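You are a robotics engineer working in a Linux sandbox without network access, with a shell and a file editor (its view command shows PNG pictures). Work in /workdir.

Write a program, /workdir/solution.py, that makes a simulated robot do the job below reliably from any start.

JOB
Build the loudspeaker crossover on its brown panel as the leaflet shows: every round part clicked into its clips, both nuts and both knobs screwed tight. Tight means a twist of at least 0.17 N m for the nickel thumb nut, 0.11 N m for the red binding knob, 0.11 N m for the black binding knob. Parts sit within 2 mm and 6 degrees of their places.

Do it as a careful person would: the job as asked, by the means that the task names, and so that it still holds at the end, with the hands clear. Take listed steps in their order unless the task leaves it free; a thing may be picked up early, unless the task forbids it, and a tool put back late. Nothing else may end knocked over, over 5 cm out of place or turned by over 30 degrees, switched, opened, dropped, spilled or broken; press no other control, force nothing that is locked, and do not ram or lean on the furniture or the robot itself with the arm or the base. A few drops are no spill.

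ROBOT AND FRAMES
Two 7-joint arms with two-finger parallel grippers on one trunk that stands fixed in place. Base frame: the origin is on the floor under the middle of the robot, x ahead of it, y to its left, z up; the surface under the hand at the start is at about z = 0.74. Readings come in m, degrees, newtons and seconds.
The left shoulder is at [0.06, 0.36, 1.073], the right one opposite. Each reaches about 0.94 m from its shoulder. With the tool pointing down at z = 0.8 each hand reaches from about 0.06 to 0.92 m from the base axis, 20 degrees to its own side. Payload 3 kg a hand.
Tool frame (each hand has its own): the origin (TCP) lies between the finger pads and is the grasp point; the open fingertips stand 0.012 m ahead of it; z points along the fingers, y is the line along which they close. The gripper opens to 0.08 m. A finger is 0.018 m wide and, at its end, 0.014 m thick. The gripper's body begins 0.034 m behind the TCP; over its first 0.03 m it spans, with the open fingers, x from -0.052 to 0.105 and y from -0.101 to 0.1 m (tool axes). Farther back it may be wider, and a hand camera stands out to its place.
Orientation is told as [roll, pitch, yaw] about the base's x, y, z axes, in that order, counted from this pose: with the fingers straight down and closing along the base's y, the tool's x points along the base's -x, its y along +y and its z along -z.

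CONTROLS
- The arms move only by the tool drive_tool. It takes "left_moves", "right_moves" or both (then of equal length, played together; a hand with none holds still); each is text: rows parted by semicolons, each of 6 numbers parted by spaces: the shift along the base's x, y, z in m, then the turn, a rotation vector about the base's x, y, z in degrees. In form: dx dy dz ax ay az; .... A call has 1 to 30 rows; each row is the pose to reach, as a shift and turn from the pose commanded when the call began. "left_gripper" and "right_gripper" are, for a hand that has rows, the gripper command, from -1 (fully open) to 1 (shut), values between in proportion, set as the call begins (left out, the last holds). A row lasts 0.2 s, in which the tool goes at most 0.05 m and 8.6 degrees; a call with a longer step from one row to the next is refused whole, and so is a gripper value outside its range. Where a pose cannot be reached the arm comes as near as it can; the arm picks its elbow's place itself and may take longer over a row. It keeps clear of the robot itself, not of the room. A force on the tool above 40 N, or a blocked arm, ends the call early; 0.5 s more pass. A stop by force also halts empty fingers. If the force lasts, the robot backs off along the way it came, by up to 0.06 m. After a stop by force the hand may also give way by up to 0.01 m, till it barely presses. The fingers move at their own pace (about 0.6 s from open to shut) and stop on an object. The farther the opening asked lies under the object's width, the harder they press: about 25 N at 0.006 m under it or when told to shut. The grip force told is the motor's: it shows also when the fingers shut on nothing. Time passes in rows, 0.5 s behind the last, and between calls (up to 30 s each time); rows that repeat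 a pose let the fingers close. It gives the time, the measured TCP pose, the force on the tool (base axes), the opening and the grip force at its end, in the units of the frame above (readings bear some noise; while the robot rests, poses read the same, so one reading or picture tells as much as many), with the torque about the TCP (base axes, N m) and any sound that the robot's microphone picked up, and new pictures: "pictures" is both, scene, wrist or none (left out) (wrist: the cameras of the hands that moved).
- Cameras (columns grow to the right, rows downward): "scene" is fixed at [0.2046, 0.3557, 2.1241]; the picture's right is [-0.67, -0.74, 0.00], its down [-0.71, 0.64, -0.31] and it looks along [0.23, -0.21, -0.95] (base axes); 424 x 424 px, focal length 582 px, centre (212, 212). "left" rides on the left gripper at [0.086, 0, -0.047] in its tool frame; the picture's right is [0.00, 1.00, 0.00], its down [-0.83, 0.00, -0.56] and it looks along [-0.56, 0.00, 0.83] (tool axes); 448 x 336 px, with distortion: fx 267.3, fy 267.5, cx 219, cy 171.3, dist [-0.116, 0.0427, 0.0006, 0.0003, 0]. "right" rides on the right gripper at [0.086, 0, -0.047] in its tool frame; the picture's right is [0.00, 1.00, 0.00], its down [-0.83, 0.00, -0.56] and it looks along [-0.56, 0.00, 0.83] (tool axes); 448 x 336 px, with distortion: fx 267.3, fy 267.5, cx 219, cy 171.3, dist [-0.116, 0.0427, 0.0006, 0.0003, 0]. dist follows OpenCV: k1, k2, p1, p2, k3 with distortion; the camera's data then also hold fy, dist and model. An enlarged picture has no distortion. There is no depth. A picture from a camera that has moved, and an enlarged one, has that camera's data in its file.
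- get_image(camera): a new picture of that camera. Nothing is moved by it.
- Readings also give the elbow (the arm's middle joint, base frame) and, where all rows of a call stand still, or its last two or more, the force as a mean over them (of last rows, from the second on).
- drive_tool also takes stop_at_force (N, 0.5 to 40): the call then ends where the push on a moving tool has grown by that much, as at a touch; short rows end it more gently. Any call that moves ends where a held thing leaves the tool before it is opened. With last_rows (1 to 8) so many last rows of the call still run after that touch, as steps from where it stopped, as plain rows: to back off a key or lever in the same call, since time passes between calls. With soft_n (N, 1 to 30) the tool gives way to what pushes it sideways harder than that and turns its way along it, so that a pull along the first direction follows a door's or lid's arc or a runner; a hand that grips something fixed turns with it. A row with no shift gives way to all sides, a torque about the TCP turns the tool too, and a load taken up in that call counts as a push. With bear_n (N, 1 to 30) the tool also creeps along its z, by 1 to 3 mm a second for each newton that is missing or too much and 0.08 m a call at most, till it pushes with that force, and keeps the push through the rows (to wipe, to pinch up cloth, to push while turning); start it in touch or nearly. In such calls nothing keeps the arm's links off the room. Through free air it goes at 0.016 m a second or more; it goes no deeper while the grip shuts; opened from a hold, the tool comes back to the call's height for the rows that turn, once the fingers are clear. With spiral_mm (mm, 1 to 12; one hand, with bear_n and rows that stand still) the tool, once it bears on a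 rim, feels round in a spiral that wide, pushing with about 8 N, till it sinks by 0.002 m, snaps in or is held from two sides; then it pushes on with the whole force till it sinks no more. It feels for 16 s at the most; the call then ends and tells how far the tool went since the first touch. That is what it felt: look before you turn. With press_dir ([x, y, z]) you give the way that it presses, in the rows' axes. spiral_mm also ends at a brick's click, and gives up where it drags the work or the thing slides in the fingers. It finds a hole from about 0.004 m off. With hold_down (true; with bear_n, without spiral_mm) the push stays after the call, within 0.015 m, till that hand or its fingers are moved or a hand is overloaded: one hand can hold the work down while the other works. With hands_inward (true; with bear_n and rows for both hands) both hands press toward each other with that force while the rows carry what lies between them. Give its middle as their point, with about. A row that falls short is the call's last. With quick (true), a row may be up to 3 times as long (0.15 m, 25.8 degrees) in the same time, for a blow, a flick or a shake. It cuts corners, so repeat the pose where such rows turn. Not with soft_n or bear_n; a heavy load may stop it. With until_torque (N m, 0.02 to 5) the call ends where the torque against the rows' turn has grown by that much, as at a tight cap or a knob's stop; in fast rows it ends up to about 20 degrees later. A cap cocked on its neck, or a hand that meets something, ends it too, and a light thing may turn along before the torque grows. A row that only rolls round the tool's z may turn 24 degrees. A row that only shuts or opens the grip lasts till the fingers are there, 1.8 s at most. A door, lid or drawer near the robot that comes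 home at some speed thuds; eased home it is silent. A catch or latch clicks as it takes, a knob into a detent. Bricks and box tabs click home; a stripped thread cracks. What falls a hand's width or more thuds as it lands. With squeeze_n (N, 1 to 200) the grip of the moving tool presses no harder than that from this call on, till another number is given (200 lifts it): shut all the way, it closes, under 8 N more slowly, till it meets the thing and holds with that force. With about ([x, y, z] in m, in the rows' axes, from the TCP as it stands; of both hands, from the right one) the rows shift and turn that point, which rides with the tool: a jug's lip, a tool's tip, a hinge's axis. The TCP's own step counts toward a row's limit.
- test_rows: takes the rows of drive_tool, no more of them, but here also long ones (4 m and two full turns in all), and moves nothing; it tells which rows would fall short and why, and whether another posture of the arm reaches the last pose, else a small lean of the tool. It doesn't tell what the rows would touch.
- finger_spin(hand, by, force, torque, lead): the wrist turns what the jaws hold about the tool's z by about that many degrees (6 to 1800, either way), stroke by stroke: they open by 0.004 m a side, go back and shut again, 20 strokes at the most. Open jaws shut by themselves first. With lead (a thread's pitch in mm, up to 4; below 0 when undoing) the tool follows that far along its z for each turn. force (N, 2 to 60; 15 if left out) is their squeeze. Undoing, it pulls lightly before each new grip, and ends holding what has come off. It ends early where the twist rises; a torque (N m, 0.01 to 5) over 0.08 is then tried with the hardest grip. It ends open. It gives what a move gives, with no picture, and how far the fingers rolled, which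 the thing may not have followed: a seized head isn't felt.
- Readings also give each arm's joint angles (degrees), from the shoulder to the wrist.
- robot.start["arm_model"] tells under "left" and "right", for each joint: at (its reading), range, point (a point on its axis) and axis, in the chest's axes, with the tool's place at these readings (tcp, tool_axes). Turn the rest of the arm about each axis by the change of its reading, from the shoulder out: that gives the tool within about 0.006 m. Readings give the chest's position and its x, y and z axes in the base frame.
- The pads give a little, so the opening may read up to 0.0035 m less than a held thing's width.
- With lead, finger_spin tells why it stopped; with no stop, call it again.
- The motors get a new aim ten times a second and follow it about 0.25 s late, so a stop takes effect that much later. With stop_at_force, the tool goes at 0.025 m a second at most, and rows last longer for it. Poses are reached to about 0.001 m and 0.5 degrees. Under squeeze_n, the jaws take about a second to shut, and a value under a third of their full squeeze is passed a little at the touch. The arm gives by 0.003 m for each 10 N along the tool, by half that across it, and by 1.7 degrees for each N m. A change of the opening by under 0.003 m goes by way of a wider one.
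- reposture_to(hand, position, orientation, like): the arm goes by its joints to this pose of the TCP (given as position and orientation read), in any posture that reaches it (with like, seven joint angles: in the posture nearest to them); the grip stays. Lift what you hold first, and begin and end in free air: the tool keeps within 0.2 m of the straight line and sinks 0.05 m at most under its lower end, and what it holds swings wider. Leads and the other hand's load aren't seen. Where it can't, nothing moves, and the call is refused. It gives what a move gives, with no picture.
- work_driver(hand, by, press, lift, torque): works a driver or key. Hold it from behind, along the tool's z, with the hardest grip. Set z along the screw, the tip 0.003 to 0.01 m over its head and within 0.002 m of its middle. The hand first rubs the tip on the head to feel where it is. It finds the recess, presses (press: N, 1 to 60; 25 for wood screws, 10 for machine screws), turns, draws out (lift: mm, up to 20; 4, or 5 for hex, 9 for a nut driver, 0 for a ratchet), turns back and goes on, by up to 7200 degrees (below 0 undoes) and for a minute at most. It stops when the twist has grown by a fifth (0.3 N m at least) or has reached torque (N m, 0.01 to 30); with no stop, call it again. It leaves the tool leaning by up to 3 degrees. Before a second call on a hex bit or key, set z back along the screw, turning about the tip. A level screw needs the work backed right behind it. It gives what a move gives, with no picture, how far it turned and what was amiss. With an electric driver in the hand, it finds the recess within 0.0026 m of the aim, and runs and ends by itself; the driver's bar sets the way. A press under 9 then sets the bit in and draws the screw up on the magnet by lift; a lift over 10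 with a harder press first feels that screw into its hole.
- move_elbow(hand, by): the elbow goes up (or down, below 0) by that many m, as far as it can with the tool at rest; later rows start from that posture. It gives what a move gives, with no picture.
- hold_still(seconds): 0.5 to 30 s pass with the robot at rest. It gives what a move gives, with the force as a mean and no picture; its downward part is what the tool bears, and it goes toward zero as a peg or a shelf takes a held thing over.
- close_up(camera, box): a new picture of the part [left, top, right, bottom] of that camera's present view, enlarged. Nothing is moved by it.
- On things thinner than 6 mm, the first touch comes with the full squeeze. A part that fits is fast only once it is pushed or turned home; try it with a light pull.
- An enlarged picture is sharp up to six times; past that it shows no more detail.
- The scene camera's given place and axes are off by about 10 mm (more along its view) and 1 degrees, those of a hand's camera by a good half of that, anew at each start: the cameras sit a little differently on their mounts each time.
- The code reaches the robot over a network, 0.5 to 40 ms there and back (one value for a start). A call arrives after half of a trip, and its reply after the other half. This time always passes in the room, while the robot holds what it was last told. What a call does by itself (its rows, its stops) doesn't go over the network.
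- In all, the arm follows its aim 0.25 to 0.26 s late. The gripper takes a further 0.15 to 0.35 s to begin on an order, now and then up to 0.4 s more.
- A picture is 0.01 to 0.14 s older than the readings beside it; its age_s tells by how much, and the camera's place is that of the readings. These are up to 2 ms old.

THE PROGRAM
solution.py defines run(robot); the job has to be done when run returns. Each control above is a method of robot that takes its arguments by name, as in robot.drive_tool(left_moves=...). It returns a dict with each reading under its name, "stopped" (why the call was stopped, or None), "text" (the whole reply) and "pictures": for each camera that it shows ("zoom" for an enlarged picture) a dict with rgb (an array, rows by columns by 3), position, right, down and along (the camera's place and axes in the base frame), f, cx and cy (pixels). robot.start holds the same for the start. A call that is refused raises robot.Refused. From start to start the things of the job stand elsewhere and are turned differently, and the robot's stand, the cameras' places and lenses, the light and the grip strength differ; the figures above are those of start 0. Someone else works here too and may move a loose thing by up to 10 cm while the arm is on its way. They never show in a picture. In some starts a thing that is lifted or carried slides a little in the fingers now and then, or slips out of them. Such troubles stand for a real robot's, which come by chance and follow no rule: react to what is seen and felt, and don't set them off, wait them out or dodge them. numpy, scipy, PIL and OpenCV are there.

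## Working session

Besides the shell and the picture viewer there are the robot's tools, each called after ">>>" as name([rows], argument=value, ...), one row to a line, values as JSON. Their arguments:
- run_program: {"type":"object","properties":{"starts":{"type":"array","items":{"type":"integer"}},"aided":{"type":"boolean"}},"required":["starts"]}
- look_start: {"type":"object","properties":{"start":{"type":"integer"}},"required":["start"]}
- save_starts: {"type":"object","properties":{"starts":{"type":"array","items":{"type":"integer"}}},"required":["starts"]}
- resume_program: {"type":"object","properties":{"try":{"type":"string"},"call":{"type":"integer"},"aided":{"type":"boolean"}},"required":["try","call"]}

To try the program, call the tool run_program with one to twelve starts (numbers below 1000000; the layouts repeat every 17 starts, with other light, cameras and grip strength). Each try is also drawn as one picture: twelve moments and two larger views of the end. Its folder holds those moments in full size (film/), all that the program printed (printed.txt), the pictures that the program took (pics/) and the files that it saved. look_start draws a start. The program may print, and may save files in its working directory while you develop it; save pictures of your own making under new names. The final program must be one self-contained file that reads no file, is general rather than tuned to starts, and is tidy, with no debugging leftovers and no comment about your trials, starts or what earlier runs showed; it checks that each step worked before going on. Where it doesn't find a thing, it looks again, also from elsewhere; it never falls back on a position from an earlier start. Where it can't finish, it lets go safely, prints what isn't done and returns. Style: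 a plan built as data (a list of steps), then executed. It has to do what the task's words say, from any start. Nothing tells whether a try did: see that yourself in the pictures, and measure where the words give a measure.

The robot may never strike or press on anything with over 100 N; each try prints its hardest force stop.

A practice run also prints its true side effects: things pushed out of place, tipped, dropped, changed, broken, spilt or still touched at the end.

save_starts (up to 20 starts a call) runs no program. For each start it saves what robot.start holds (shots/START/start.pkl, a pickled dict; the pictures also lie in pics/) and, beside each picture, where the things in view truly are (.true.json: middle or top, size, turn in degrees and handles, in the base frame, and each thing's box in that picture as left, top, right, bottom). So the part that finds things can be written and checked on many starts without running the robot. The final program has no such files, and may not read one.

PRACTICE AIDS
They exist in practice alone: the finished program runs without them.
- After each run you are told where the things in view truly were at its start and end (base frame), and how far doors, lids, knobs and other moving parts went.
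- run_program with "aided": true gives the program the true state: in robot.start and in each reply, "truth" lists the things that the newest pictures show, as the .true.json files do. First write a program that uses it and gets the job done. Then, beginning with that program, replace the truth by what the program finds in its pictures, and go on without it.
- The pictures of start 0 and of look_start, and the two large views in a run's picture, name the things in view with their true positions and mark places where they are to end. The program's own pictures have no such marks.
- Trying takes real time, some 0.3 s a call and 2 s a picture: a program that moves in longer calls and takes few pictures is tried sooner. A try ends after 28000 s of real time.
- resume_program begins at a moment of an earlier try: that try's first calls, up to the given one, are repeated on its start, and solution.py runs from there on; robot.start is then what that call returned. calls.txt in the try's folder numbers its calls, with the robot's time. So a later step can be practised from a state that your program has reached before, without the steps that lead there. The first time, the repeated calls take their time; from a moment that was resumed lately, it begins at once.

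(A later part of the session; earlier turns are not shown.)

```bash
cd /workdir; cat src/b_arm.py
```

```text
# ---------------------------------------------------------------- the arms

class Arm:
    """One arm with its gripper and camera. The camera's told place is off by bias in the base frame, and by mount in
    its own axes; white is what it shows for a neutral grey."""

    def __init__(self, robot, side, sounds):
        self.robot, self.side, self.sounds = robot, side, sounds
        self.outward = 1 if side == 'left' else -1
        self.mount, self.bias, self.white = np.zeros(6), np.zeros(3), np.zeros(3)
        self.unloaded, self.still = np.zeros(3), True
        self.shoulder = np.add(robot.start['chest position'], np.array(
            robot.start['arm_model'][side]['point'][0]) @ np.array(robot.start['chest axes']))
        self.lens = self.read(robot.start)['pictures'][side]
        view = View(self.lens)
        self.lens_place = self.axes.T @ (view.place - self.place)
        self.lens_axes = self.axes.T @ view.axes

    def call(self, control, **arguments):
        try:
            reply = getattr(self.robot, control)(**arguments)
        except self.robot.Refused as error:
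            raise Trouble('the robot refused %s for its %s arm' % (control, self.side)) from error
        self.sounds += [word for word in str(reply.get('heard')).replace(',', ' ').split() if word in ('snap', 'pop')]
        return reply

    def read(self, reply):
        self.reply = reply
        self.place = np.array(reply[self.side + '_position'], float)
        self.axes = attitude(*reply[self.side + '_orientation'])
        self.force = np.array(reply.get(self.side + '_mean force', reply[self.side + '_wrist_force']), float)
        self.width = reply[self.side + '_grip_width']
        self.joints = np.array(reply[self.side + '_joint angles'], float)
        return reply

    def drive(self, rows, opening=None, **options):
        options[self.side + '_moves'] = '; '.join(' '.join('%.5f' % v for v in row) for row in rows)
        if opening is not None:
            options[self.side + '_gripper'] = float(np.clip(1 - opening / 0.04, -1, 1))
        self.still = not np.any(rows)
        return self.read(self.call('drive_tool', **options))

    def come_to_rest(self):
        """Waits for the arm to stand still, as a picture is a little older than the pose that is told with it."""
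        if not self.still:
            self.read(self.call('hold_still', seconds=0.5))
        self.still = True

    def shift(self, by, pace=0.04, rest=0, **options):
        """A straight move; pace is the length of a row, rest the number of rows that stand still at the end."""
        count = min(30 - rest, max(1, math.ceil(np.linalg.norm(by) / pace)))
        return self.drive([np.r_[by, 0, 0, 0] * min(1, (i + 1) / count) for i in range(count + rest)], **options)

    def bearing(self, places):
        """The yaw at which the wrist's last joint reads zero with the tool at these places."""
        return np.degrees(np.arctan2(places[..., 1] - self.shoulder[1], places[..., 0] - self.shoulder[0]))

    def wrist_turn(self, places, axes):
        """About what the wrist's last joint reads at these poses."""
        return wrap(self.outward * (lean_and_yaw(axes)[1] - self.bearing(places)) + 45) - 45

    def slack(self, places, axes):
        """How much farther from the shoulder the wrist could still go at these poses of the tool."""
        along = axes[..., 2]
        away = places - WRIST_RISE * along - self.shoulder
        rise = (away * along).sum(-1)
        out = np.sqrt((away ** 2).sum(-1) - rise ** 2)
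        return WRIST_REACH - np.hypot(rise, out - WRIST_OFFSET)

    def strain(self, places, axes):
        """A cost on poses near the end of the arm's reach or of the wrist's range."""
        away = (places - self.shoulder) * [1, 1, 0]
        distance = np.linalg.norm(away, axis=-1)
        forward = np.degrees(np.arctan2((axes[..., 2] * away).sum(-1) / distance, -axes[..., 2, 2]))
        slack, wrist = self.slack(places, axes), np.abs(self.wrist_turn(places, axes) + 45)
        barred = (slack < 0.012) | (wrist > 145) | (forward > np.maximum(15 + 100 * (distance - 0.5), 5))
        across = np.maximum(-self.outward * places[..., 1] - 0.2, 0)
        cramped = np.maximum(0.04 - slack, 0) + np.maximum(0.45 - distance, 0) / 3
        return BARRED * barred + 60 * (cramped + across) + (np.maximum(wrist - 70, 0) / 60) ** 2

    def within_reach(self, place, axes):
        """The place, drawn toward the shoulder as far as it takes to reach it."""
        lack = max(0.02 - self.slack(np.asarray(place), axes), 0)
        return place + 1.1 * lack * unit((self.shoulder - place) * [1, 1, 0])

    def way(self, place, axes, length, angle):
        """Poses [place, lean, yaw] from here to there, that turn the wrist the way round which its range allows."""
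        lean, yaw = lean_and_yaw(self.axes)
        near = self.bearing(self.place) + self.outward * self.joints[6]
        start = np.r_[self.place, lean, near + wrap(yaw - near)]
        end = np.r_[place, lean_and_yaw(axes)[0], self.bearing(place) + self.outward * self.wrist_turn(place, axes)]
        count = max(np.linalg.norm((end - start)[:3]) / length, np.linalg.norm((end - start)[3:]) / angle, 1)
        return np.linspace(start, end, math.ceil(count) + 1)

    def move(self, place, axes=None, brisk=False, **options):
        """A move through free air."""
        poses = self.way(np.asarray(place), self.axes if axes is None else axes, *((0.07, 18) if brisk else (0.03, 8)))
        batch = 9 if brisk and abs(poses[-1, 6] - poses[0, 6]) > 160 else 20
        for first in range(0, len(poses) - 1, batch):
            base, *ahead = poses[first:first + batch + 1]
            rows = [np.r_[pose[:3] - base[:3], turn_between(leaning(base), leaning(pose))] for pose in ahead]
            if brisk:
                rows, options['quick'] = rows + rows[-1:] * (first + batch + 1 >= len(poses)), True
            if self.drive(rows, **options)['stopped']:
                raise Trouble('the %s arm was stopped on its way' % self.side)

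    def drift(self, place, axes):
        """The shift and turn to a pose nearby, less those that are too fine for the joints."""
        by = np.r_[place - self.place, turn_between(self.axes, axes)]
        return by * (np.abs(by) > np.repeat([0.00035, 0.35], 3))

    def settle(self, place, axes, within=0.0005):
        """Brings the tool to a pose nearby as exactly as it goes."""
        for _ in range(5):
            by = self.drift(place, axes)
            if np.linalg.norm(np.cross(by[:3], axes[:, 2])) < within and np.abs(by * [1, 1, 1, 0, 0, 0]).max() < 0.002 \
                    and np.linalg.norm(by[3:]) < 0.7:
                return
            count = math.ceil(max(np.linalg.norm(by[:3]) / 0.01, np.linalg.norm(by[3:]) / 6))
            self.drive(np.linspace(0, by, count + 1)[1:])
        by = self.drift(place, axes)
        if np.linalg.norm(by[:3]) > 0.003 or np.linalg.norm(by[3:]) > 3:
            raise Trouble('the %s arm falls short of its aim' % self.side)

    def creep(self, place, axes, way, stride, pace, force):
        """Feels its way to a pose, putting its drift right after each stride. Tells whether it met something."""
        unloaded = self.force
        for _ in range(math.ceil((place - self.place) @ way / stride) + 1):
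            left = (place - self.place) @ way
            if left < 0.0005:
                break
            by = 0.8 * self.drift(place - left * way, axes) + np.r_[min(left, stride) * way, 0, 0, 0]
            count = math.ceil(max(np.linalg.norm(by[:3]) / pace, np.linalg.norm(by[3:]) / 4))
            reply = self.drive(np.linspace(0, by, count + 1)[1:], stop_at_force=force)
            if reply['stopped'] or (unloaded - self.force) @ way > force:
                return True
        return False

    def tare(self):
        """Takes the force on the tool, as it stands free, for no load."""
        self.shift(np.zeros(3), rest=2)
        self.unloaded = self.force

    def press(self, place, axes, limit):
        """Pushes down to a pose a little at a time, till it is there or pushes with the limit (N). It gives way to
        what pushes it aside."""
        line = place[:2]
        for _ in range(40):
            load, left = self.force - self.unloaded, self.place[2] - place[2]
            trace('press', ((self.place - place) * 1000).round(1), load.round(1), self.reply[self.side + '_torque'], self.width, self.sounds)  #DEV
            if left < 0.0004 or load[2] > limit:
                return
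            by = np.zeros(6)
            if np.linalg.norm(load[:2]) > 2:
                by[:2] = GIVE[:2] * load[:2] + 0.0002 * unit(load[:2])
                line = self.place[:2] + 0.0003 * unit(load[:2])
            elif load[2] < 3:
                by = 0.8 * self.drift(np.r_[line, self.place[2]], axes)
            by[2] = -min(left, 0.003, (limit + 1.5 - load[2]) * GIVE[2])
            if self.drive([by / 2, by, by, by])['stopped']:
                raise Trouble('the %s arm was stopped while it pressed' % self.side)

    def ease(self):
        """Takes the load off the tool."""
        self.shift(GIVE * (self.force - self.unloaded), pace=0.003, rest=2)

    def lift_off(self):
        """Takes the load off the tool and rises a little, so that the fingertips touch nothing as they open."""
        height = self.place[2] + 0.001
        self.ease()
        for _ in range(4):
            if self.place[2] < height:
                self.shift(0.0015 * UP, rest=1)

    def tug(self):
        """Pulls up lightly; tells whether the held thing is fast."""
        self.ease()
        height = self.place[2]
        for _ in range(8):
            self.shift(0.0006 * UP, rest=3)
            trace('tug', round((self.place[2] - height) * 1000, 1), (self.force - self.unloaded).round(1))  #DEV
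            if self.force[2] - self.unloaded[2] < -1.8:
                self.shift(-0.0012 * UP)
                return True
            if self.place[2] > height + 0.0018:
                break
        return False

    def raise_elbow(self):
        """Brings the elbow back up where turning the wrist has swung it aside."""
        self.read(self.call('move_elbow', hand=self.side, by=0.3))
        self.still = False

    def unwind(self):
        """Goes by the joints from a high place to the ready pose, in the arm's plain posture."""
        self.read(self.call('reposture_to', hand=self.side, position=list(READY * np.array([1, self.outward, 1])),
                            orientation=[0, 0, 0], like=PLAIN_POSTURE))
        self.still = False

    def grip(self, opening, **options):
        self.drive([np.zeros(6)], opening, **options)

    def roll(self, degrees, sink=0.0, pace=22, **options):
        """Turns the tool about the vertical, sinking as it goes. Returns the turn that it made."""
        before, count = self.joints[6], math.ceil(abs(degrees) / pace)
        self.drive([np.array([0, 0, -sink, 0, 0, degrees]) * (i + 1) / count for i in range(count)], **options)
        return self.outward * (self.joints[6] - before)

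    def roll_left(self, sense):
        """How far the wrist can still turn the tool anticlockwise (sense 1) or clockwise (-1), seen from above."""
        return 150 - sense * self.outward * (self.joints[6] + 45)

    def camera_at(self, place, axes):
        """The hand's camera, without a picture, as it stands at that pose of the tool."""
        right, down, along = (axes @ self.lens_axes).T
        return View(dict(self.lens, position=place + axes @ self.lens_place, right=right, down=down, along=along),
                    self.mount)

    def facing(self, target, distance, axes, low=-0.1):
        """Where the tool goes for its camera to see the target from that distance; low shifts it in the picture."""
        return np.asarray(target) - distance * (axes @ self.lens_axes @ unit([0, low, 1])) - axes @ self.lens_place

    def view(self, picture):
        return View(dict(picture, position=picture['position'] - self.bias), self.mount)

    def picture(self):
        self.come_to_rest()
        return self.view(self.call('get_image', camera=self.side)['pictures'][self.side])

    def zoom(self, box):
        self.come_to_rest()
        return self.view(self.call('close_up', camera=self.side, box=[int(v) for v in box])['pictures']['zoom'])

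    def zoom_on(self, target, radius):
        """An enlarged picture of what lies within radius of the target."""
        camera = self.camera_at(self.place, self.axes)
        half = np.clip(camera.focal[0] * radius / np.linalg.norm(target - camera.place), 28, 166) * np.array([4 / 3, 1])
        middle = np.clip(camera.pixel(target), half, camera.size - half)
        return self.zoom(np.r_[np.ceil(middle - half), np.floor(middle + half)])

    def tiles(self):
        """The camera's view above the fingers as four enlarged pictures."""
        return [self.zoom([left, top, left + 200, top + 132]) for top in (0, 110) for left in (30, 218)]

    def sight(self):
        view, valid = joined(self.tiles())
        return Sight(view, self.white, valid).packed()


def calibrate(arm, rough):
    """Looks at the panel from several sides, to learn how the camera sits and what it takes for white. Returns the
    panel's place, or None where the views do not agree."""
    slack = np.array([0.01, 0.01, 0.002, 0.02, 0.005, 0.005, 0.012, 0.01, 0.01, 0.01])
    views, lines, stations = [], [], []
    arm.bias, arm.mount = np.zeros(3), np.zeros(6)
    for aside, distance, lean in CALIBRATION_VIEWS:
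        axes = attitude(*lean)
        arm.move(arm.within_reach(arm.facing(panel_to_base(rough, [0, aside, 0]), distance, axes), axes), axes, True)
        whole = arm.picture()
        stations.append((whole.told_place - arm.place, arm.axes))
        if not views:
            _, rough, scale = spot_panel(whole)
            arm.mount = np.r_[whole.told_axes.T @ (rough[:3] - whole.place) * (1 - 1 / scale), 0, 0, 0]
            prior, state = np.r_[rough, np.zeros(6)], np.r_[rough, arm.mount]
        tiles = arm.tiles()
        views, lines = views + tiles, lines + lock_on_panel(tiles, state[:4], arm.mount, 16)
        for spread in (3, 0.7, 0.15):
            state, misses = fit_lines(views, lines, prior, slack, state, spread)
        arm.mount = state[4:]

    start = np.r_[0, 0, 0, arm.lens_place]
    arm.bias, arm.lens_place = robust_fit(lambda x: np.concatenate([x[:3] + axes @ x[3:] - out for out, axes in stations]),
                                          start, start, np.repeat([0.001, 0.005], 3), 0.0003).reshape(2, 3)
    for view in views:
        view.told_place = view.told_place - arm.bias
    slack[2] = 0.00001
    for spread in (2, 0.5, 0.15):
        state, misses = fit_lines(views, lines, prior, slack, state, spread)
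    arm.mount = state[4:]
    log('calibrated', arm.side, np.round(state * 1000, 1), len(misses), round(np.mean(misses < 0.3), 2), (arm.bias * 1000).round(1), (arm.lens_place * 1000).round(1))  #DEV
    if len(misses) < 600 or np.mean(misses < 0.3) < 0.65:
        return None
    maps = [view.top_view(state[:2] - [0.07, 0.115], (70, 115), 2 * MM, state[2]) for view in views[:8]]
    arm.white = np.median(np.vstack([log_colour(image)[seen] for image, seen in maps]), 0) - PANEL_COLOUR
    return np.r_[state[:2], PANEL_Z, state[3]]
```

```bash
cd /workdir; cat src/c_parts.py src/c_plan.py
```

```text
# ---------------------------------------------------------------- the parts and their looks

# Colours as (brightness, red less green, blue less green) on the scale of log_colour, and how far each may stray.
COLOURS = {
    'metal': ((0.0, -0.08, 0.06), (0.5, 0.17, 0.12)),
    'nickel': ((0.15, -0.02, 0.0), (0.45, 0.07, 0.07)),
    'knurl': ((0.15, -0.02, 0.0), (0.45, 0.07, 0.07)),
    'white': ((0.3, 0.0, -0.02), (0.3, 0.06, 0.06)),
    'cream': ((0.3, 0.01, -0.075), (0.3, 0.05, 0.04)),
    'grey': ((-0.4, -0.05, 0.08), (0.24, 0.06, 0.06)),
    'black': ((-1.1, -0.08, 0.1), (0.35, 0.15, 0.1)),
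    'green': ((-0.5, -0.47, -0.28), (0.35, 0.15, 0.11)),
    'blue': ((-0.4, -0.45, 0.52), (0.35, 0.15, 0.1)),
    'red': ((-0.6, 0.98, 0.02), (0.35, 0.25, 0.13)),
    'yellow': ((-0.16, 0.15, -1.05), (0.35, 0.07, 0.22)),
    'copper': ((-0.55, 0.47, -0.44), (0.45, 0.17, 0.17)),
    'brass': ((-0.3, 0.22, -0.75), (0.35, 0.12, 0.2)),
    'hole': ((-1.2, 0.0, 0.0), (0.9, 2.0, 2.0)),
}
METAL = np.float32(COLOURS['metal'])


class Kind:
    """A turned part of a length along its axis and a width across it, in mm. Its outline runs from the middle of its
    foot to that of its top: corners (radius, height from the middle), each with the colour of the face that follows.
    Bite is how far the fingertips should reach past the middle of its waist."""

    def __init__(self, name, colour, length, width, bite, outline):
        self.name, self.colour, self.bite = name, colour, bite * MM
        self.length, self.radius, self.rod = length * MM, width / 2 * MM, length > 2 * width
        corners = np.array([corner[:2] for corner in outline], np.float32)
        self.corners, self.colours = corners, [corner[2] for corner in outline]
        self.sided = not np.allclose(corners, corners[::-1] * [1, -1])
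        self.waist = corners[corners[:, 0] > width / 2 - 0.8][[0, -1]]
        spans = np.diff(corners, axis=0)
        lengths = np.linalg.norm(spans, axis=1)
        normals = spans[:, ::-1] * [1, -1] / lengths[:, None]
        rims, flanks, faces = [], [], []
        for i, (r, h) in enumerate(corners[1:-1]):
            count = int(np.clip(3 * r, 12, 44))
            for t in np.arange(0.5, count) * 2 * np.pi / count:
                rims.append([*revolved(r, h, t), -math.sin(t), math.cos(t), 0, *revolved(*normals[i], t),
                             *revolved(*normals[i + 1], t), 2 * np.pi * r / count])
        for i in np.flatnonzero(lengths > 1.7):
            count = math.ceil(lengths[i] / 3)
            steps = corners[i] + np.arange(0.5, count)[:, None] / count * spans[i]
            if normals[i, 0] > 0.9:
                sides = np.linspace(-1, 1, 8 if outline[i][2] == 'knurl' else 2)
                flanks += [[r, h, side, lengths[i] / count] for r, h in steps for side in sides]
            mean, stray = COLOURS[outline[i][2]]
            for k, (r, h) in enumerate(steps[::2]):
                around = int(np.clip(1.2 * r, 4, 12))
                area = r * lengths[i] / around / len(steps[::2])
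                faces += [[*revolved(r, h, t), *revolved(*normals[i], t), *mean, *stray, area / math.sqrt(stray[0] * stray[1])]
                          for t in (np.arange(around) + 0.38 * k) * 2 * np.pi / around]
        self.rims, self.flanks, self.faces = map(np.float32, (rims, flanks, faces))


def revolved(radius, height, angle):
    return radius * math.cos(angle), radius * math.sin(angle), height


def mirrored(half):
    """The outline of a part that is the same either way up, from its lower half."""
    return half + [(r, -h, half[max(i - 1, 0)][2]) for i, (r, h, _) in reversed(list(enumerate(half)))]


def rod(name, colour, length, width):
    r, h = width / 2 - 0.12, length / 2 - 0.15
    return Kind(name, colour, length, width, 9.5,
                mirrored([(0, -h, 'metal'), (r, -h, 'metal'), (r - 0.05, 7 - h, colour)]))


def ring(name, colour, length, width, bite):
    r, h = width / 2 - 0.35, length / 2 - 0.1
    return Kind(name, colour, length, width, bite, mirrored([(0, -h, 'hole'), (3.3, -h, colour), (r, -h, colour)]))


def air_coil(name, length, width):
    r, h = width / 2, length / 2 - 0.2
    return Kind(name, 'cream', length, width, 7,
                mirrored([(0, -h, 'hole'), (3.5, -h, 'cream'), (r, -h, 'cream'), (r - 1, 1.2 - h, 'copper')]))


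def knob(name, colour):
    return Kind(name, colour, 18, 18, 4,
                [(0, -8.7, 'hole'), (3.5, -8.7, colour), (8.85, -8.5, colour), (8.85, 5.5, colour),
                 (7.65, 8.7, colour), (3.5, 8.8, 'brass'), (1.75, 8.8, 'hole'), (0, 8.8, None)])


FUSE = rod('white speaker fuse', 'white', 46, 14)
RESISTOR = rod('green power resistor', 'green', 52, 14)
BLUE_CAPACITOR = rod('blue film capacitor', 'blue', 46, 16)
RED_CAPACITOR = rod('red tweeter capacitor', 'red', 50, 20)
IRON_COIL = rod('iron-cored coil', 'copper', 58, 24)
YELLOW_CAPACITOR = rod('yellow film capacitor', 'yellow', 56, 26)
BLACK_COLLAR = ring('black post collar', 'black', 8, 20, 2.4)
RED_COLLAR = ring('red post collar', 'red', 8, 20, 2.4)
BLACK_KNOB = knob('black binding knob', 'black')
RED_KNOB = knob('red binding knob', 'red')
LARGE_COIL = air_coil('large air coil', 26, 56)
SMALL_COIL = air_coil('small air coil', 20, 42)
DISC = ring('clamp disc', 'grey', 5, 32, 4)
NUT = Kind('nickel thumb nut', 'nickel', 15, 24, 7,
           [(0, -7.4, 'hole'), (3.6, -7.4, 'nickel'), (5.8, -7.3, 'nickel'), (5.9, -1.3, 'nickel'), (11.9, -1.2, 'knurl'),
            (11.35, 7.35, 'nickel'), (3.6, 7.5, 'hole'), (0, 7.5, None)])


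@dataclass(eq=False)
class Part:
    kind: Kind
    centre: np.ndarray
    axis: np.ndarray
    match: float = 0.0

    def waist(self):
        return self.centre + self.kind.waist[:, 1].mean() * MM * self.axis

    def out_of(self, place, axes):
        """This part, given in a frame with that place and those axes, in the base frame."""
        return Part(self.kind, place + axes @ self.centre, axes @ self.axis, self.match)

    def into(self, place, axes):
        return Part(self.kind, axes.T @ (self.centre - place), axes.T @ self.axis, self.match)


def surface(part, spacing=1.0):
    """Points all over a part."""
    corners = part.kind.corners
    along = np.r_[0, np.cumsum(np.linalg.norm(np.diff(corners, axis=0), axis=1))]
    r, h = (np.interp(np.r_[np.arange(0, along[-1], spacing), along], along, corners[:, k]) for k in (0, 1))
    angles = np.arange(0, 2 * np.pi, spacing * MM / part.kind.radius)
    circle = np.c_[np.cos(angles), np.sin(angles)] @ np.linalg.svd(part.axis[None])[2][1:]
    return part.centre + (r[:, None, None] * circle + h[:, None, None] * part.axis).reshape(-1, 3) * MM


def covered(view, parts):
    """The pixels of a view that show these parts."""
    mask = np.zeros(view.size[::-1], np.uint8)
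    for part in parts:
        pixels = view.pixel(surface(part, 3.0))
        if view.shows(pixels).any() and np.abs(pixels).max() < 1e4:
            cv2.fillConvexPoly(mask, cv2.convexHull(np.int32(pixels.round())), 1)
    return mask


class Sight:
    """An undistorted view made ready for matching: its colours against the camera's white, and its edges."""

    def __init__(self, view, white, valid=None):
        self.view = view
        smooth = cv2.GaussianBlur(view.rgb.astype(np.float32), (0, 0), 0.9)
        self.colour = log_colour(smooth) - np.float32(white)
        across, down = (cv2.Sobel(np.sqrt(smooth + 20), cv2.CV_32F, *order) / 8 for order in ((1, 0), (0, 1)))
        twice = np.dstack([(across ** 2 - down ** 2).sum(2), 2 * (across * down).sum(2)])
        strength = np.sqrt(np.linalg.norm(twice, axis=2)) + 1e-6
        angle = np.arctan2(twice[..., 1], twice[..., 0]) / 2
        self.valid = np.ones(strength.shape, bool) if valid is None else valid
        grain = np.percentile(strength[self.valid], 35) + 0.01
        crest = cv2.Canny(*((strength * 1000 * f(angle)).clip(-3e4, 3e4).astype(np.int16) for f in (np.cos, np.sin)),
                          2000 * grain, 2000 * grain, L2gradient=True) > 0
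        weight = np.clip((strength / grain - 2) / 4, 0, 1) * (crest & self.valid)
        self.edges = (twice * (weight / strength ** 2)[..., None]).astype(np.float32)
        self.blurred, self.trust = {}, np.ones(strength.shape, np.float32)

    def hide(self, parts):
        """From now on, what these parts cover in the picture counts for little."""
        self.trust[:] = 1 - 0.9 * covered(self.view, parts)

    def packed(self):
        """This sight in half the memory; only the pieces that near cuts from it are then fit for matching."""
        self.colour, self.edges, self.trust = (np.float16(image) for image in (self.colour, self.edges, self.trust))
        return self

    def near(self, point, radius):
        """The piece of this sight that shows what lies within radius of a point."""
        half = self.view.focal[0] * radius / ((point - self.view.place) @ self.view.axes[:, 2])
        low, high = (np.int32(self.view.pixel(point) + k * half).clip(0, self.view.size) for k in (-1, 1))
        piece, window = copy.copy(self), np.s_[low[1]:high[1], low[0]:high[0]]
        piece.view = copy.copy(self.view)
        piece.view.centre, piece.view.size = self.view.centre - low, high - low
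        piece.colour, piece.edges, piece.trust = (image[window].astype(np.float32)
                                                  for image in (self.colour, self.edges, self.trust))
        piece.blurred = {}
        return piece

    def edge_map(self, blur):
        """Edges spread over about blur pixels, as vectors at twice the angle of their normals."""
        blur = 1.5 ** max(0, round(math.log(blur, 1.5)))
        if blur not in self.blurred:
            self.blurred[blur] = cv2.GaussianBlur(self.edges, (0, 0), blur) * np.float32(2.5 * blur)
        return self.blurred[blur]


def in_view(kind, centres, axes, sight, blur):
    """How well the edges and the colours of a view, each from 0 to 1, fit the part at each of many poses."""
    view = sight.view
    middle, along = np.float32((centres - view.place) @ view.axes / MM), np.float32(axes @ view.axes)
    rise = -(middle * along).sum(1, keepdims=True)
    toward = -middle - rise * along + np.float32(1e-3)
    out = np.linalg.norm(toward, axis=1, keepdims=True)
    frame = np.stack([toward / out, np.cross(along, toward / out), along], 2)
    up = np.float32(view.axes[2]) @ frame

    def seen(x, y, z):
        clear = np.ones((len(out), x.shape[-1]), bool)
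        for radius, height in kind.waist:
            t = (height - z) / (rise - z + np.float32(1e-4))
            clear &= (t < 1e-3) | ((x + t * (out - x)) ** 2 + (y - t * y) ** 2 > (radius - 0.3) ** 2)
        return clear

    def facing(points, normals):
        return out * normals[:, 0] + rise * normals[:, 2] - (points * normals).sum(1)

    def sample(image, q):
        """The image's values at points in the camera's axes, and a weight that is small for those not shown."""
        x, y = (q[:, k] / q[:, 2] * np.float32(view.focal[k]) + np.float32(view.centre[k]) for k in (0, 1))
        return cv2.remap(image, x, y, cv2.INTER_LINEAR), cv2.remap(sight.trust, x, y, cv2.INTER_NEAREST, borderValue=0.3)

    rims, flanks, faces = kind.rims, kind.flanks, kind.faces
    cos = np.minimum(flanks[:, 0] / out, 1)
    sin = flanks[:, 2] * np.sqrt(1 - cos ** 2)
    flank = np.stack([flanks[:, 0] * np.sqrt(1 - sin ** 2), flanks[:, 0] * sin, flanks[:, 1] + 0 * sin], 1)
    shown = np.maximum(facing(rims[:, :3], rims[:, 6:9]), facing(rims[:, :3], rims[:, 9:12])) > 0
    lit = (np.abs(flanks[:, 2]) == 1) | ((up[:, :2, None] * flank[:, :2]).sum(1) > 0.5 * flanks[:, 0])
    weight = np.hstack([(shown & seen(*rims[:, :3].T)) * rims[:, 12],
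                        ((cos < 1) & lit & seen(*flank.swapaxes(0, 1))) * flanks[:, 3]])
    q = np.concatenate([frame @ rims[:, :3].T, frame @ flank], 2) + middle[..., None]
    run = np.concatenate([frame @ rims[:, 3:6].T, np.repeat(along[..., None], len(flanks), 2)], 2)
    u, v = (run[:, k] - q[:, k] / q[:, 2] * run[:, 2] for k in (0, 1))
    size = u * u + v * v + np.float32(1e-6)
    edges, within = sample(sight.edge_map(blur * view.focal[0] / np.median(middle[:, 2])), q)
    cos, sin = (v * v - u * u) / size, -2 * u * v / size
    agree = np.clip(edges[..., 0] * cos + edges[..., 1] * sin, 0, 1)
    weight *= np.sqrt(size) * within

    def all_round(w):
        """A sum of weights that is small where they lie on lines of one direction only."""
        return np.sqrt(np.maximum(w.sum(1) ** 2 - (w * cos).sum(1) ** 2 - (w * sin).sum(1) ** 2, 0))

    outline = all_round(agree * weight) / (all_round(weight) + 1e-6)

    colours, within = sample(sight.colour, frame @ faces[:, :3].T + middle[..., None])
    weight = np.maximum(facing(faces[:, :3], faces[:, 3:6]), 0) * seen(*faces[:, :3].T) * faces[:, 12] * within
    off = (colours - faces[:, 6:9]) / faces[:, 9:12]
    if kind.colour == 'nickel':
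        mirrors_ground = up @ faces[:, 3:6].T < 0.5
        off = np.where(mirrors_ground[..., None], np.minimum(np.abs(off), np.abs(colours - METAL[0]) / METAL[1]), off)
    alike = 1 / (1 + np.einsum('ijk,ijk->ij', off, off) ** 2 / 9)
    return outline, (alike * weight).sum(1) / (weight.sum(1) + 1e-6)


def likeness(kind, centres, axes, sights, blur):
    """The mean fit over the views; blur is the slack of the edges in mm."""
    fits = [in_view(kind, centres, axes, sight, blur) for sight in sights]
    return np.mean([0.65 * outline + 0.35 * colour for outline, colour in fits], 0)


def end_pattern(part, sight):
    """How well the rings on the end of a part that faces the camera agree with the view, from -1 to 1."""
    kind, toward = part.kind, unit(sight.view.place - part.centre) @ part.axis
    points, colours = [], []
    for (r, h), (next_r, next_h), colour in zip(kind.corners, kind.corners[1:], kind.colours):
        if min(h * np.sign(toward), next_h * np.sign(toward)) > kind.length / MM / 2 - 0.6:
            for radius in np.arange(min(r, next_r) + 0.5, max(r, next_r) - 0.4, 0.7):
                points += [revolved(radius, h, t) for t in np.arange(0, 2 * np.pi, 0.8 / radius)]
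            colours += [COLOURS[colour][0]] * (len(points) - len(colours))
    frame = np.vstack([np.linalg.svd(part.axis[None])[2][1:], part.axis])
    pixels = np.float32(sight.view.pixel(part.centre + np.array(points) @ frame * MM))
    shown = cv2.remap(sight.colour, pixels[None], None, cv2.INTER_LINEAR, borderMode=cv2.BORDER_REPLICATE)[0]
    return abs(toward) * unit((shown - shown.mean(0)).ravel()) @ unit((colours - np.mean(colours, 0)).ravel())


def refine(part, sights, shift, tilt, finest=0.25, penalty=None, frame=np.eye(3), count=140):
    """The pose near the part's that fits the views best. Shift (mm) and tilt (degrees) say how far to search, in one
    number or in one for each axis of the frame."""
    chance = np.random.default_rng(0)
    lever = max(part.kind.radius, part.kind.length / 2) / MM
    sideways = np.linalg.svd(part.axis[None])[2][1:]

    def poses(states):
        axes = part.axis + states[:, 3:] @ sideways / lever
        return part.centre + states[:, :3] * MM, axes / np.linalg.norm(axes, axis=1, keepdims=True)

    def score(states, blur):
        centres, axes = poses(states)
        return likeness(part.kind, centres, axes, sights, blur) - (penalty(centres, axes) if penalty else 0)

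    ways = block_diag(frame * shift, sideways @ np.cross(frame.T, part.axis).T * np.radians(tilt) * lever)
    best, mean, spread = np.zeros(5), np.zeros(5), ways @ ways.T
    for _ in range(24):
        width, ways = np.linalg.eigh(spread)
        width = np.sqrt(np.abs(width))
        states = np.vstack([best, mean + chance.normal(size=(count, 5)) @ (ways * width).T])
        order = np.argsort(-score(states, max(finest, 0.5 * width[3])))[:count // 8]
        best, away = states[order[0]], states[order] - mean
        mean, spread = mean + away.mean(0), 0.25 * spread + 0.75 * away.T @ away / len(away)
        if width[-1] < 0.6 * finest:
            break
    centres, axes = poses(mean[None])
    return Part(part.kind, centres[0], axes[0], float(score(mean[None], max(0.5, 1.5 * finest))[0]))


# ---------------------------------------------------------------- the plan

@dataclass(frozen=True)
class Step:
    """One part to fit: spot is [ahead, left] from the panel's middle and base the height of the part's underside over
    the panel, in mm; twist (N m) is what makes a screwed part tight."""
    action: str
    kind: Kind
    spot: tuple
    base: float
    twist: float = 0.0

    def seated(self, panel):
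        """The part in its place."""
        half = self.kind.radius if self.kind.rod else self.kind.length / 2
        axis = turn(UP, math.degrees(panel[3])) @ LEFT if self.kind.rod else UP
        return Part(self.kind, panel_to_base(panel, [*self.spot, self.base + half / MM]), axis)

    def entry(self):
        """How far over its place the part first meets its clips or its post."""
        return 1.6 * self.kind.radius if self.kind.rod else (POST_HEIGHTS[self.spot] - self.base) * MM


LARGE_POST, SMALL_POST, RED_POST, BLACK_POST = (ring[:2] for ring in RINGS)
# For each action: how askew a part may be held (degrees), and how high (mm) and aslant it may look in its place.
SQUARE = {'clip': 10, 'slip': 10, 'screw': 3.5}
SITS = {'clip': (2.4, 5), 'slip': (2.4, 8), 'screw': (1.5, 6)}
POST_HEIGHTS = {LARGE_POST: 41, SMALL_POST: 35, RED_POST: 21, BLACK_POST: 21}
CRADLES = [(IRON_COIL, (90, 42)), (RED_CAPACITOR, (30, 42)), (BLUE_CAPACITOR, (30, -42)), (RESISTOR, (-30, 42)),
           (YELLOW_CAPACITOR, (-30, -42)), (RESISTOR, (-90, 42)), (FUSE, (-90, -42))]

PLAN = [
    Step('clip', FUSE, (-64, -86), 5),
    Step('clip', RESISTOR, (-27, -86), 5),
    Step('clip', RESISTOR, (10, -86), 5),
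    Step('clip', BLUE_CAPACITOR, (-58, 0), 5),
    Step('clip', RED_CAPACITOR, (-10, 0), 5),
    Step('clip', IRON_COIL, (-62, 86), 5),
    Step('clip', YELLOW_CAPACITOR, (-15, 86), 5),
    Step('slip', BLACK_COLLAR, BLACK_POST, 0),
    Step('slip', RED_COLLAR, RED_POST, 0),
    Step('screw', BLACK_KNOB, BLACK_POST, 8, twist=0.11),
    Step('screw', RED_KNOB, RED_POST, 8, twist=0.11),
    Step('slip', LARGE_COIL, LARGE_POST, 0),
    Step('slip', SMALL_COIL, SMALL_POST, 0),
    Step('slip', DISC, LARGE_POST, 26),
    Step('slip', DISC, SMALL_POST, 20),
    Step('screw', NUT, LARGE_POST, 31, twist=0.17),
    Step('screw', NUT, SMALL_POST, 25, twist=0.17),
]
```

```bash
cd /workdir; cat src/d_table.py
```

```text
# ---------------------------------------------------------------- the table and what lies on it

def joined(tiles):
    """One view from enlarged pictures that a camera took from one place."""
    first, focal = tiles[0], 560.0
    spans = np.array([(np.array([[0, 0], tile.size - 1]) - tile.centre) / tile.focal for tile in tiles]) * focal
    low, high = spans[:, 0].min(0), spans[:, 1].max(0)
    size = tuple((high - low).astype(int))
    total, cover = 0, 1e-6
    for tile in tiles:
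        gain = focal / tile.focal
        warp = np.c_[np.diag(gain), -tile.centre * gain - low]
        fade = np.outer(*(np.minimum(np.arange(n), np.arange(n)[::-1]).clip(1, 30) - 1 for n in tile.size[::-1]))
        fade = cv2.warpAffine(np.float32(fade), warp, size)[..., None]
        total, cover = total + fade * cv2.warpAffine(tile.rgb, warp, size), cover + fade
    view = copy.copy(first)
    view.rgb, view.size = np.uint8(total / cover), np.array(size)
    view.focal, view.centre = np.array([focal, focal]), -low
    return view, cv2.erode(np.uint8(cover[..., 0] > 0.5), np.ones((9, 9)), borderValue=0) > 0


def reach_down(kind, axes):
    """How far under its middle a part's lowest point lies."""
    cos = axes[..., 2, None]
    return (kind.corners[:, 0] * np.sqrt(np.maximum(1 - cos ** 2, 0)) - kind.corners[:, 1] * cos).max(-1) * MM


def holder(kind, wall):
    """Points (mm) on the two clips or cradles of a part that lies along y; wall is their thickness beside it."""
    side, end = kind.radius / MM + wall, kind.length / MM / 2
    ahead, left = np.meshgrid(np.linspace(-side, side, math.ceil(2 * side) + 1), np.linspace(end - 7, end + 2.5, 11))
    points = np.c_[ahead.ravel(), left.ravel(), np.zeros(ahead.size)]
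    return np.vstack([points, points * [1, -1, 1]])


def disc(radius):
    return cv2.getStructuringElement(cv2.MORPH_ELLIPSE, (2 * radius + 1, 2 * radius + 1))


def grown(mask, radius):
    return cv2.dilate(np.uint8(mask), disc(radius)) > 0


class Table:
    """A map of the table, from views of it: what is bare, what is tray, and how high the rest may stand."""
    STEP, SHAPE = 2 * MM, (400, 620)

    def __init__(self, panel, sights):
        self.corner = panel[:2] - [0.36, 0.58]
        self.xy = self.corner + np.moveaxis(np.indices(self.SHAPE), 0, -1) * self.STEP
        tints = np.vstack([sight.colour[::8, ::8][sight.valid[::8, ::8]] for sight in sights], dtype=np.float32)
        counts, *_ = np.histogram2d(tints[:, 1], tints[:, 2], np.arange(-1.5, 1.5, 0.06))
        counts[22:28, 22:28] = 0
        peak = np.array(np.unravel_index(counts.argmax(), counts.shape)) * 0.06 - 1.47
        self.tint = np.median(tints[np.linalg.norm(tints[:, 1:] - peak, axis=1) < 0.1], 0)
        self.bare, self.tray, self.seen = np.zeros((3, *self.SHAPE), bool)
        self.take(sights)
        self.top = cv2.fillConvexPoly(np.zeros(self.SHAPE, np.uint8), cv2.convexHull(cv2.findNonZero(
            np.uint8(~grown(~self.bare, 3)))), 1)
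        self.top = grown(self.top, 3)
        self.tray &= self.top & ~self.bare
        self.floor = np.where(grown(~grown(self.tray, 10), 12), TABLE_Z, TRAY_Z)
        self.slope = self.leaflets(panel)
        self.cradles = self.find_cradles(panel)
        self.ground = self.doubt = None

    def take(self, sights):
        """Makes these the views in which parts are looked for."""
        self.sights, self.things = sights, []
        for sight in sights:
            off = sight.colour - self.tint
            bare = (np.linalg.norm(off[..., 1:], axis=2) < 0.11) & (np.abs(off[..., 0] + 0.15) < 0.65)
            bare = cv2.morphologyEx(np.uint8(bare), cv2.MORPH_OPEN, disc(3))
            plain = ~grown(np.linalg.norm(sight.edges, axis=2) > 0.4, 3) & (bare == 0)
            plain &= np.linalg.norm(sight.colour[..., 1:], axis=2) < 0.2
            count, patches = cv2.connectedComponents(cv2.morphologyEx(np.uint8(plain), cv2.MORPH_OPEN, disc(4)))
            areas = np.bincount(self.laid(sight, np.uint16(patches), TRAY_Z).ravel(), minlength=count) * self.STEP ** 2
            tray = (patches > 0) & (areas[patches] > 0.0045)
            self.bare |= self.laid(sight, bare, TABLE_Z) > 0
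            self.tray |= self.laid(sight, np.uint8(tray), TRAY_Z) > 0
            self.seen |= self.laid(sight, np.ones_like(bare), TABLE_Z) > 0
            self.things.append((bare == 0) & ~grown(tray, 4))

    def laid(self, sight, image, z):
        """An image of that view laid on the map at a height; zero where the view doesn't reach."""
        square = np.float32([[0, 0], [0, 1], [1, 1], [1, 0]]) * 20
        near = sight.view.on_plane(sight.view.sight(sight.view.size / 2), z)[0]
        square += np.float32((near[:2] - self.corner)[::-1] / self.STEP)
        pixels = sight.view.pixel(np.c_[self.corner + square[:, ::-1] * self.STEP, np.full(4, z)])
        warp = cv2.getPerspectiveTransform(square, np.float32(pixels))
        ahead = (self.xy - sight.view.place[:2]) @ sight.view.axes[:2, 2] > (sight.view.place[2] - z) * sight.view.axes[2, 2]
        return ahead * cv2.warpPerspective(image * sight.valid, warp, self.SHAPE[::-1],
                                           flags=cv2.INTER_NEAREST | cv2.WARP_INVERSE_MAP)

    def cells(self, points):
        at = np.rint((points[..., :2] - self.corner) / self.STEP).astype(int)
        return at[..., 0].clip(0, self.SHAPE[0] - 1), at[..., 1].clip(0, self.SHAPE[1] - 1)

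    def leaflets(self, panel):
        """The height of what leans behind the work: it rises from where the bare table is last seen."""
        x = self.xy[..., 0]
        foot = np.where(grown(~grown(~self.bare, 1), 1), x, 0).max(0) + self.STEP
        hidden = (foot > panel[0] + 0.1) & (foot < np.where(self.seen, x, 0).max(0) - 0.008)
        foot = grey_closing(np.where(hidden, foot, x.max() + 0.01), 35)
        return np.where(x >= foot, np.minimum(TABLE_Z + 0.004 + LEAFLET_SLOPE * (x - foot), TABLE_Z + LEAFLET_HEIGHT), 0)

    def find_cradles(self, panel):
        """The heights of the cradles on the tray to the left of the panel, once its outline is laid on the map."""
        walls = np.vstack([holder(kind, 3.5) + [*spot, 1.7 * kind.radius / MM + 0.5] for kind, spot in CRADLES])
        sketch = np.zeros((341, 341), np.float32)
        for margin, weight in ((8, -1), (0, 1)):
            ahead, left = np.array(TRAY_SIZE) // 2 + margin
            sketch[170 - ahead:171 + ahead, 170 - left:171 + left] = weight
        sketch[tuple(np.int32(walls[:, :2].round() + 170).T)] = -6
        sketch, shown, best = cv2.GaussianBlur(sketch, (0, 0), 1.5), np.float32(self.tray) - self.bare, (-np.inf,)
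        for yaw in range(-30, 31):
            warp = cv2.getRotationMatrix2D((170, 170), yaw, MM / self.STEP) - [[0, 0, 85], [0, 0, 85]]
            scores = cv2.filter2D(shown, -1, cv2.warpAffine(sketch, warp, (171, 171)), borderType=cv2.BORDER_CONSTANT)
            _, score, _, at = cv2.minMaxLoc(scores, np.uint8(self.xy[..., 1] > panel[1] + 0.1))
            best = max(best, (score, *self.xy[at[::-1]], TRAY_Z, math.radians(yaw)))
        log('tray', round(best[0]), np.round(np.array(best[1:3]) - panel[:2], 3), round(math.degrees(best[4])))  #DEV
        return self.raised(np.zeros(self.SHAPE), panel_to_base(np.array(best[1:]), walls))

    def raised(self, heights, points):
        heights = heights.copy()
        np.maximum.at(heights, self.cells(points), points[:, 2])
        return heights

    def on_panel(self, panel, margin=0):
        local = base_to_panel(panel, np.dstack([self.xy, np.zeros(self.SHAPE)]))
        return (np.abs(local[..., :2]) < np.array(PANEL_SIZE[:2]) / 2 + margin).all(-1)

    def with_panel(self, panel):
        """The heights of the ground with the panel, its clips and its posts."""
        post = np.mgrid[-2:3, -2:3, :1].reshape(3, -1).T
        fittings = [holder(step.kind, 2.5) + [*step.spot, step.base + 2 * step.kind.radius / MM] if step.kind.rod else
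                    post + [*step.spot, POST_HEIGHTS[step.spot]] for step in PLAN]
        return self.raised(np.where(self.on_panel(panel), np.maximum(self.ground, PANEL_Z), self.ground),
                           panel_to_base(panel, np.vstack(fittings)))

    def level(self, panel, parts):
        """Works out the ground's height, and where there may be something on it besides these parts and the panel."""
        other = np.zeros(self.SHAPE, bool)
        for sight in self.sights:
            shown = np.uint8(~grown(covered(sight.view, parts), 7))
            other |= (self.laid(sight, shown, TABLE_Z) > 0) & (self.laid(sight, shown, TRAY_Z) > 0)
        near_parts = grown(self.with_parts(np.zeros(self.SHAPE), parts) > 0, 10)
        known = self.bare | self.tray
        nearest = tuple(distance_transform_edt(~known, return_distances=False, return_indices=True))
        tray = (self.tray[nearest] | (grown(self.tray, 3) & ~known)) & ~self.on_panel(panel, 2)
        self.ground = np.max([np.where(tray, TRAY_Z, TABLE_Z), self.slope, self.cradles], 0)
        rims = grown(self.bare, 4) & grown(self.tray, 4)
        self.doubt = ~(known | rims | (near_parts & ~other) | self.on_panel(panel, 6) | grown(self.cradles > 0, 6))

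    def with_parts(self, heights, parts):
        return self.raised(heights, np.vstack([np.zeros((0, 3))] + [surface(part) for part in parts]))

    def sights_on(self, point, count=3):
        """The nearest views that show a point well."""
        def shows(sight):
            pixels = sight.view.pixel(point + 0.018 * np.array([[1, 0, 0], [-1, 0, 0], [0, 1, 0], [0, -1, 0]]))
            return sight.view.shows(pixels).all() and sight.valid[tuple(np.int32(pixels).T[::-1])].all()

        best = sorted(filter(shows, self.sights), key=lambda sight: np.linalg.norm(sight.view.place - point))
        return [sight.near(point, 0.065) for sight in best[:count]]

    def with_sights(self, parts):
        """Those of the parts that are in view, each with its nearest views."""
        for part in parts:
            sights = self.sights_on(part.centre)
            if sights:
                yield part, sights

    def leads(self, kind, allowed):
        """Places where something stands that has a part's colour, the likeliest first."""
        mean, stray = COLOURS[kind.colour]
        alike = [1 / (1 + cv2.transform(((sight.colour - np.float32(mean)) / np.float32(stray)) ** 2,
                                        np.ones((1, 3))) ** 2 / 9) * things + np.float32(1e-6)
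                 for sight, things in zip(self.sights, self.things)]
        top = 1.7 * kind.radius if kind.rod else kind.length
        score = 0
        for z in (TABLE_Z + top, TRAY_Z + top):
            maps = np.array([self.laid(sight, image, z) for sight, image in zip(self.sights, alike)])
            score = np.maximum(score, maps.sum(0) / np.maximum((maps > 0).sum(0), 1))
        score = cv2.GaussianBlur(np.float32(score * allowed), (0, 0), 0.4 * kind.radius / self.STEP)
        for _ in range(110):
            _, best, _, at = cv2.minMaxLoc(score)
            if best < 0.14:
                break
            yield self.xy[at[::-1]]
            cv2.circle(score, at, round(max(0.012, 0.35 * kind.length, 0.8 * kind.radius) / self.STEP), 0, -1)

    def resting(self, kind):
        """A penalty on poses that reach into the table, a tray or a leaflet, or hang in the air."""
        def penalty(centres, axes):
            at = self.cells(centres)
            foot = centres[:, 2] - reach_down(kind, axes) - TABLE_Z
            sunk = centres[:, 2] - min(kind.radius, kind.length / 2) < self.floor[at] - 0.003
            odd = sunk | ~self.top[at] | (self.slope[at] > TABLE_Z + 0.01)
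            steep = kind.rod * np.clip(np.abs(axes[:, 2]) - 0.35, 0, 0.5)
            return 30 * np.maximum(-foot - 0.001, 0) + 10 * np.maximum(foot - 0.028, 0) + 0.2 * odd + 0.4 * steep
        return penalty

    def search(self, kind, allowed, count):
        """The best finds of a kind of part among the allowed cells."""
        penalty, finds = self.resting(kind), []
        for spot in self.leads(kind, allowed):
            sights = self.sights_on(np.r_[spot, TRAY_Z])[:2]
            finds += guesses(kind, spot, sights, penalty) if sights else []
        for keep, shift, tilt, finest in ((80, 3.0, 15, 1.2), (20, 1.5, 6, 0.5)):
            finds = [refine(part, sights, shift, tilt, finest, penalty, count=100)
                     for part, sights in self.with_sights(best_apart(finds, keep))]
        finds = [(likeliest([part], sights, 0.5, penalty), len(sights))
                 for part, sights in self.with_sights(best_apart(finds, 2 * count + 5))]
        return [replace(part, match=part.match - 0.12 * (views == 1)) for part, views in finds]

    def find_parts(self, panel, wanted, known, phantoms, expected=()):
        """Finds loose parts, as many of each kind as wanted tells: first those in plain sight round the panel,
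        then also those half hidden, on the panel and far off.
        Phantoms are things that were mistaken for parts, or may be; expected are those that may still hold."""
        parts, finds = [], []

        def note(part, handicap):
            refuted = sum(ghost.kind is part.kind and np.linalg.norm(ghost.centre - part.centre) < 0.009
                          for ghost in phantoms)
            finds.append(replace(part, match=part.match - handicap - 0.12 * refuted))

        for part in expected:
            sights = self.sights_on(part.centre)
            note(refine(part, sights, 1.0, 3, 0.5, self.resting(part.kind)) if sights else part, -0.04)
        free = self.top & (self.slope < TABLE_Z + 0.012) & (self.with_parts(np.zeros(self.SHAPE), known) == 0)
        usual = ~self.on_panel(panel, 2) & (np.abs(self.xy[..., 1] - panel[1]) < 0.4)
        rounds = [([(usual, 0)], LIKELY), ([(usual, 0.03), (grown(~usual, 5), 0.08)], LEAST)]
        for areas, least in rounds:
            for sight in self.sights:
                sight.hide(parts)
            for (area, handicap), (kind, count) in itertools.product(areas, wanted.items()):
                missing = count - sum(part.kind is kind for part in parts)
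                for part in self.search(kind, free & area, missing) if missing > 0 else []:
                    note(part, handicap)
            for part in sorted(finds, key=lambda part: -part.match):
                if part.match > least and sum(other.kind is part.kind for other in parts) < wanted[part.kind]:
                    parts += [] if any(overlap(part, other) for other in parts + known) else [part]
            free &= self.with_parts(np.zeros(self.SHAPE), parts) == 0
        return parts


def best_apart(finds, count):
    """The best finds, leaving out those that repeat a better one."""
    kept = []
    for part in sorted(finds, key=lambda part: -part.match):
        if not any(np.linalg.norm(part.centre - other.centre) < 0.003 and abs(part.axis @ other.axis) > 0.97
                   for other in kept):
            kept.append(part)
    return kept[:count]


def inside(part, points):
    along = (points - part.centre) @ part.axis
    out = np.linalg.norm(points - part.centre - along[:, None] * part.axis, axis=1)
    return (np.abs(along) < part.kind.length / 2) & (out < part.kind.radius)


def overlap(part, other):
    return any(inside(b, a.centre + 0.7 * (surface(a, 4.0) - a.centre)).mean() > 0.15
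               for a, b in ((part, other), (other, part)))


def guesses(kind, spot, sights, penalty, scatter=5.0, count=500):
    """The likeliest poses of a part near a spot: one lying, one at any lean and, unless it is a rod, one standing."""
    chance, finds = np.random.default_rng(1), []
    for spread in [(1, 1, 0), (1, 1, 0.25)] if kind.rod else [(1, 1, 0), (1, 1, 1.5), (0, 0, 1)]:
        axes = chance.normal(size=(count, 3)) * spread
        axes /= np.linalg.norm(axes, axis=1, keepdims=True)
        foot = chance.choice([TABLE_Z, TRAY_Z, TRAY_Z + (0.004 if kind.rod else 0.008)], count, p=[0.5, 0.35, 0.15])
        centres = np.c_[spot + chance.normal(size=(count, 2)) * scatter * MM, foot + reach_down(kind, axes)]
        scores = likeness(kind, centres, axes, sights, 2.0) - penalty(centres, axes)
        finds.append(Part(kind, centres[scores.argmax()], axes[scores.argmax()], scores.max()))
    return finds


def likeliest(parts, sights, finest, penalty):
    """The best of some poses of a part. One with a top and a foot is also tried the other way up."""
    best = max(parts, key=lambda part: part.match)
    if not best.kind.sided:
        return best
    parts = best_apart([part for part in parts if part.match > best.match - 0.12], 3)
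    parts += [refine(Part(part.kind, 2 * part.waist() - part.centre, -part.axis), sights, 1.5, 8, finest, penalty)
              for part in parts]
    return max(parts, key=lambda part: part.match + 0.25 * np.mean([end_pattern(part, sight) for sight in sights]))


def close_fit(part, sights, penalty):
    """The pose of a part as close views show it, searched more widely where it isn't plainly as expected. Its match is
    that of the view which agrees least."""
    tries = [refine(part, sights, 1.5, 4)]
    if tries[0].match < SURE + 0.15 * part.kind.sided:
        wide = [part] + guesses(part.kind, part.centre[:2], sights, penalty, 8.0, 1500)
        tries += [refine(refine(guess, sights, 4, 15, 1.0, penalty), sights, 1.5, 5) for guess in wide]
    best = max(tries, key=lambda part: part.match)
    if best.match < SURE + 0.15 * part.kind.sided and not part.kind.rod:
        turned = [replace(best, axis=unit(revolved(1, rise, t))) for rise in (-1, 0, 1) for t in np.arange(10) * np.pi / 5]
        turned = best_apart([refine(guess, sights, 3, 15, 0.6, penalty, count=100) for guess in turned], 4)
        tries += [refine(guess, sights, 1.5, 5) for guess in turned]
    found = likeliest(tries, sights, 0.25, None)
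    return replace(found, match=min(likeness(found.kind, found.centre[None], found.axis[None], [sight], 0.5)[0]
                                    for sight in sights))


def follow_panel(views, panel, mount, covers, yaws):
    """The panel's place as views from one point show its print, and the number of points of the print that agree.
    Covers are the parts that may hide some of it, yaws the turns from its last place that are tried."""
    points = panel_to_base(panel, LINE_POINTS)
    rays = views[0].place - points
    ways = (points[:, None] + (rays / rays[:, 2:])[:, None] * np.arange(0.5, 90, 2)[:, None] * MM).reshape(-1, 3)
    hidden = np.zeros(len(points), bool)
    for part in covers:
        hidden |= inside(part, ways).reshape(len(points), -1).any(1)

    def fit(start, bonus):
        state = prior = np.r_[start, mount]
        slack = np.r_[0.002, 0.002, 0.0004, 0.003, 1e-7 * np.ones(6)]
        for width in (2.5, 1.5, 1):
            lines = [find_lines(view, state[:4], width) for view in views]
            lines = [(which[~hidden[which]], sight[~hidden[which]]) for which, sight in lines]
            state, misses = fit_lines(views, lines, prior, slack, state, 0.2 * width)
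        return np.r_[state[:2], panel[2], state[3]], bonus * (misses < 0.3).sum()

    turned = [panel + [0, 0, 0, math.radians(yaw)] for yaw in yaws]
    fits = [fit(panel, 1.1)] + [fit(start + line_shift(views, start, 14), 1.0) for start in turned]
    return max(fits, key=lambda fit: fit[1])
```

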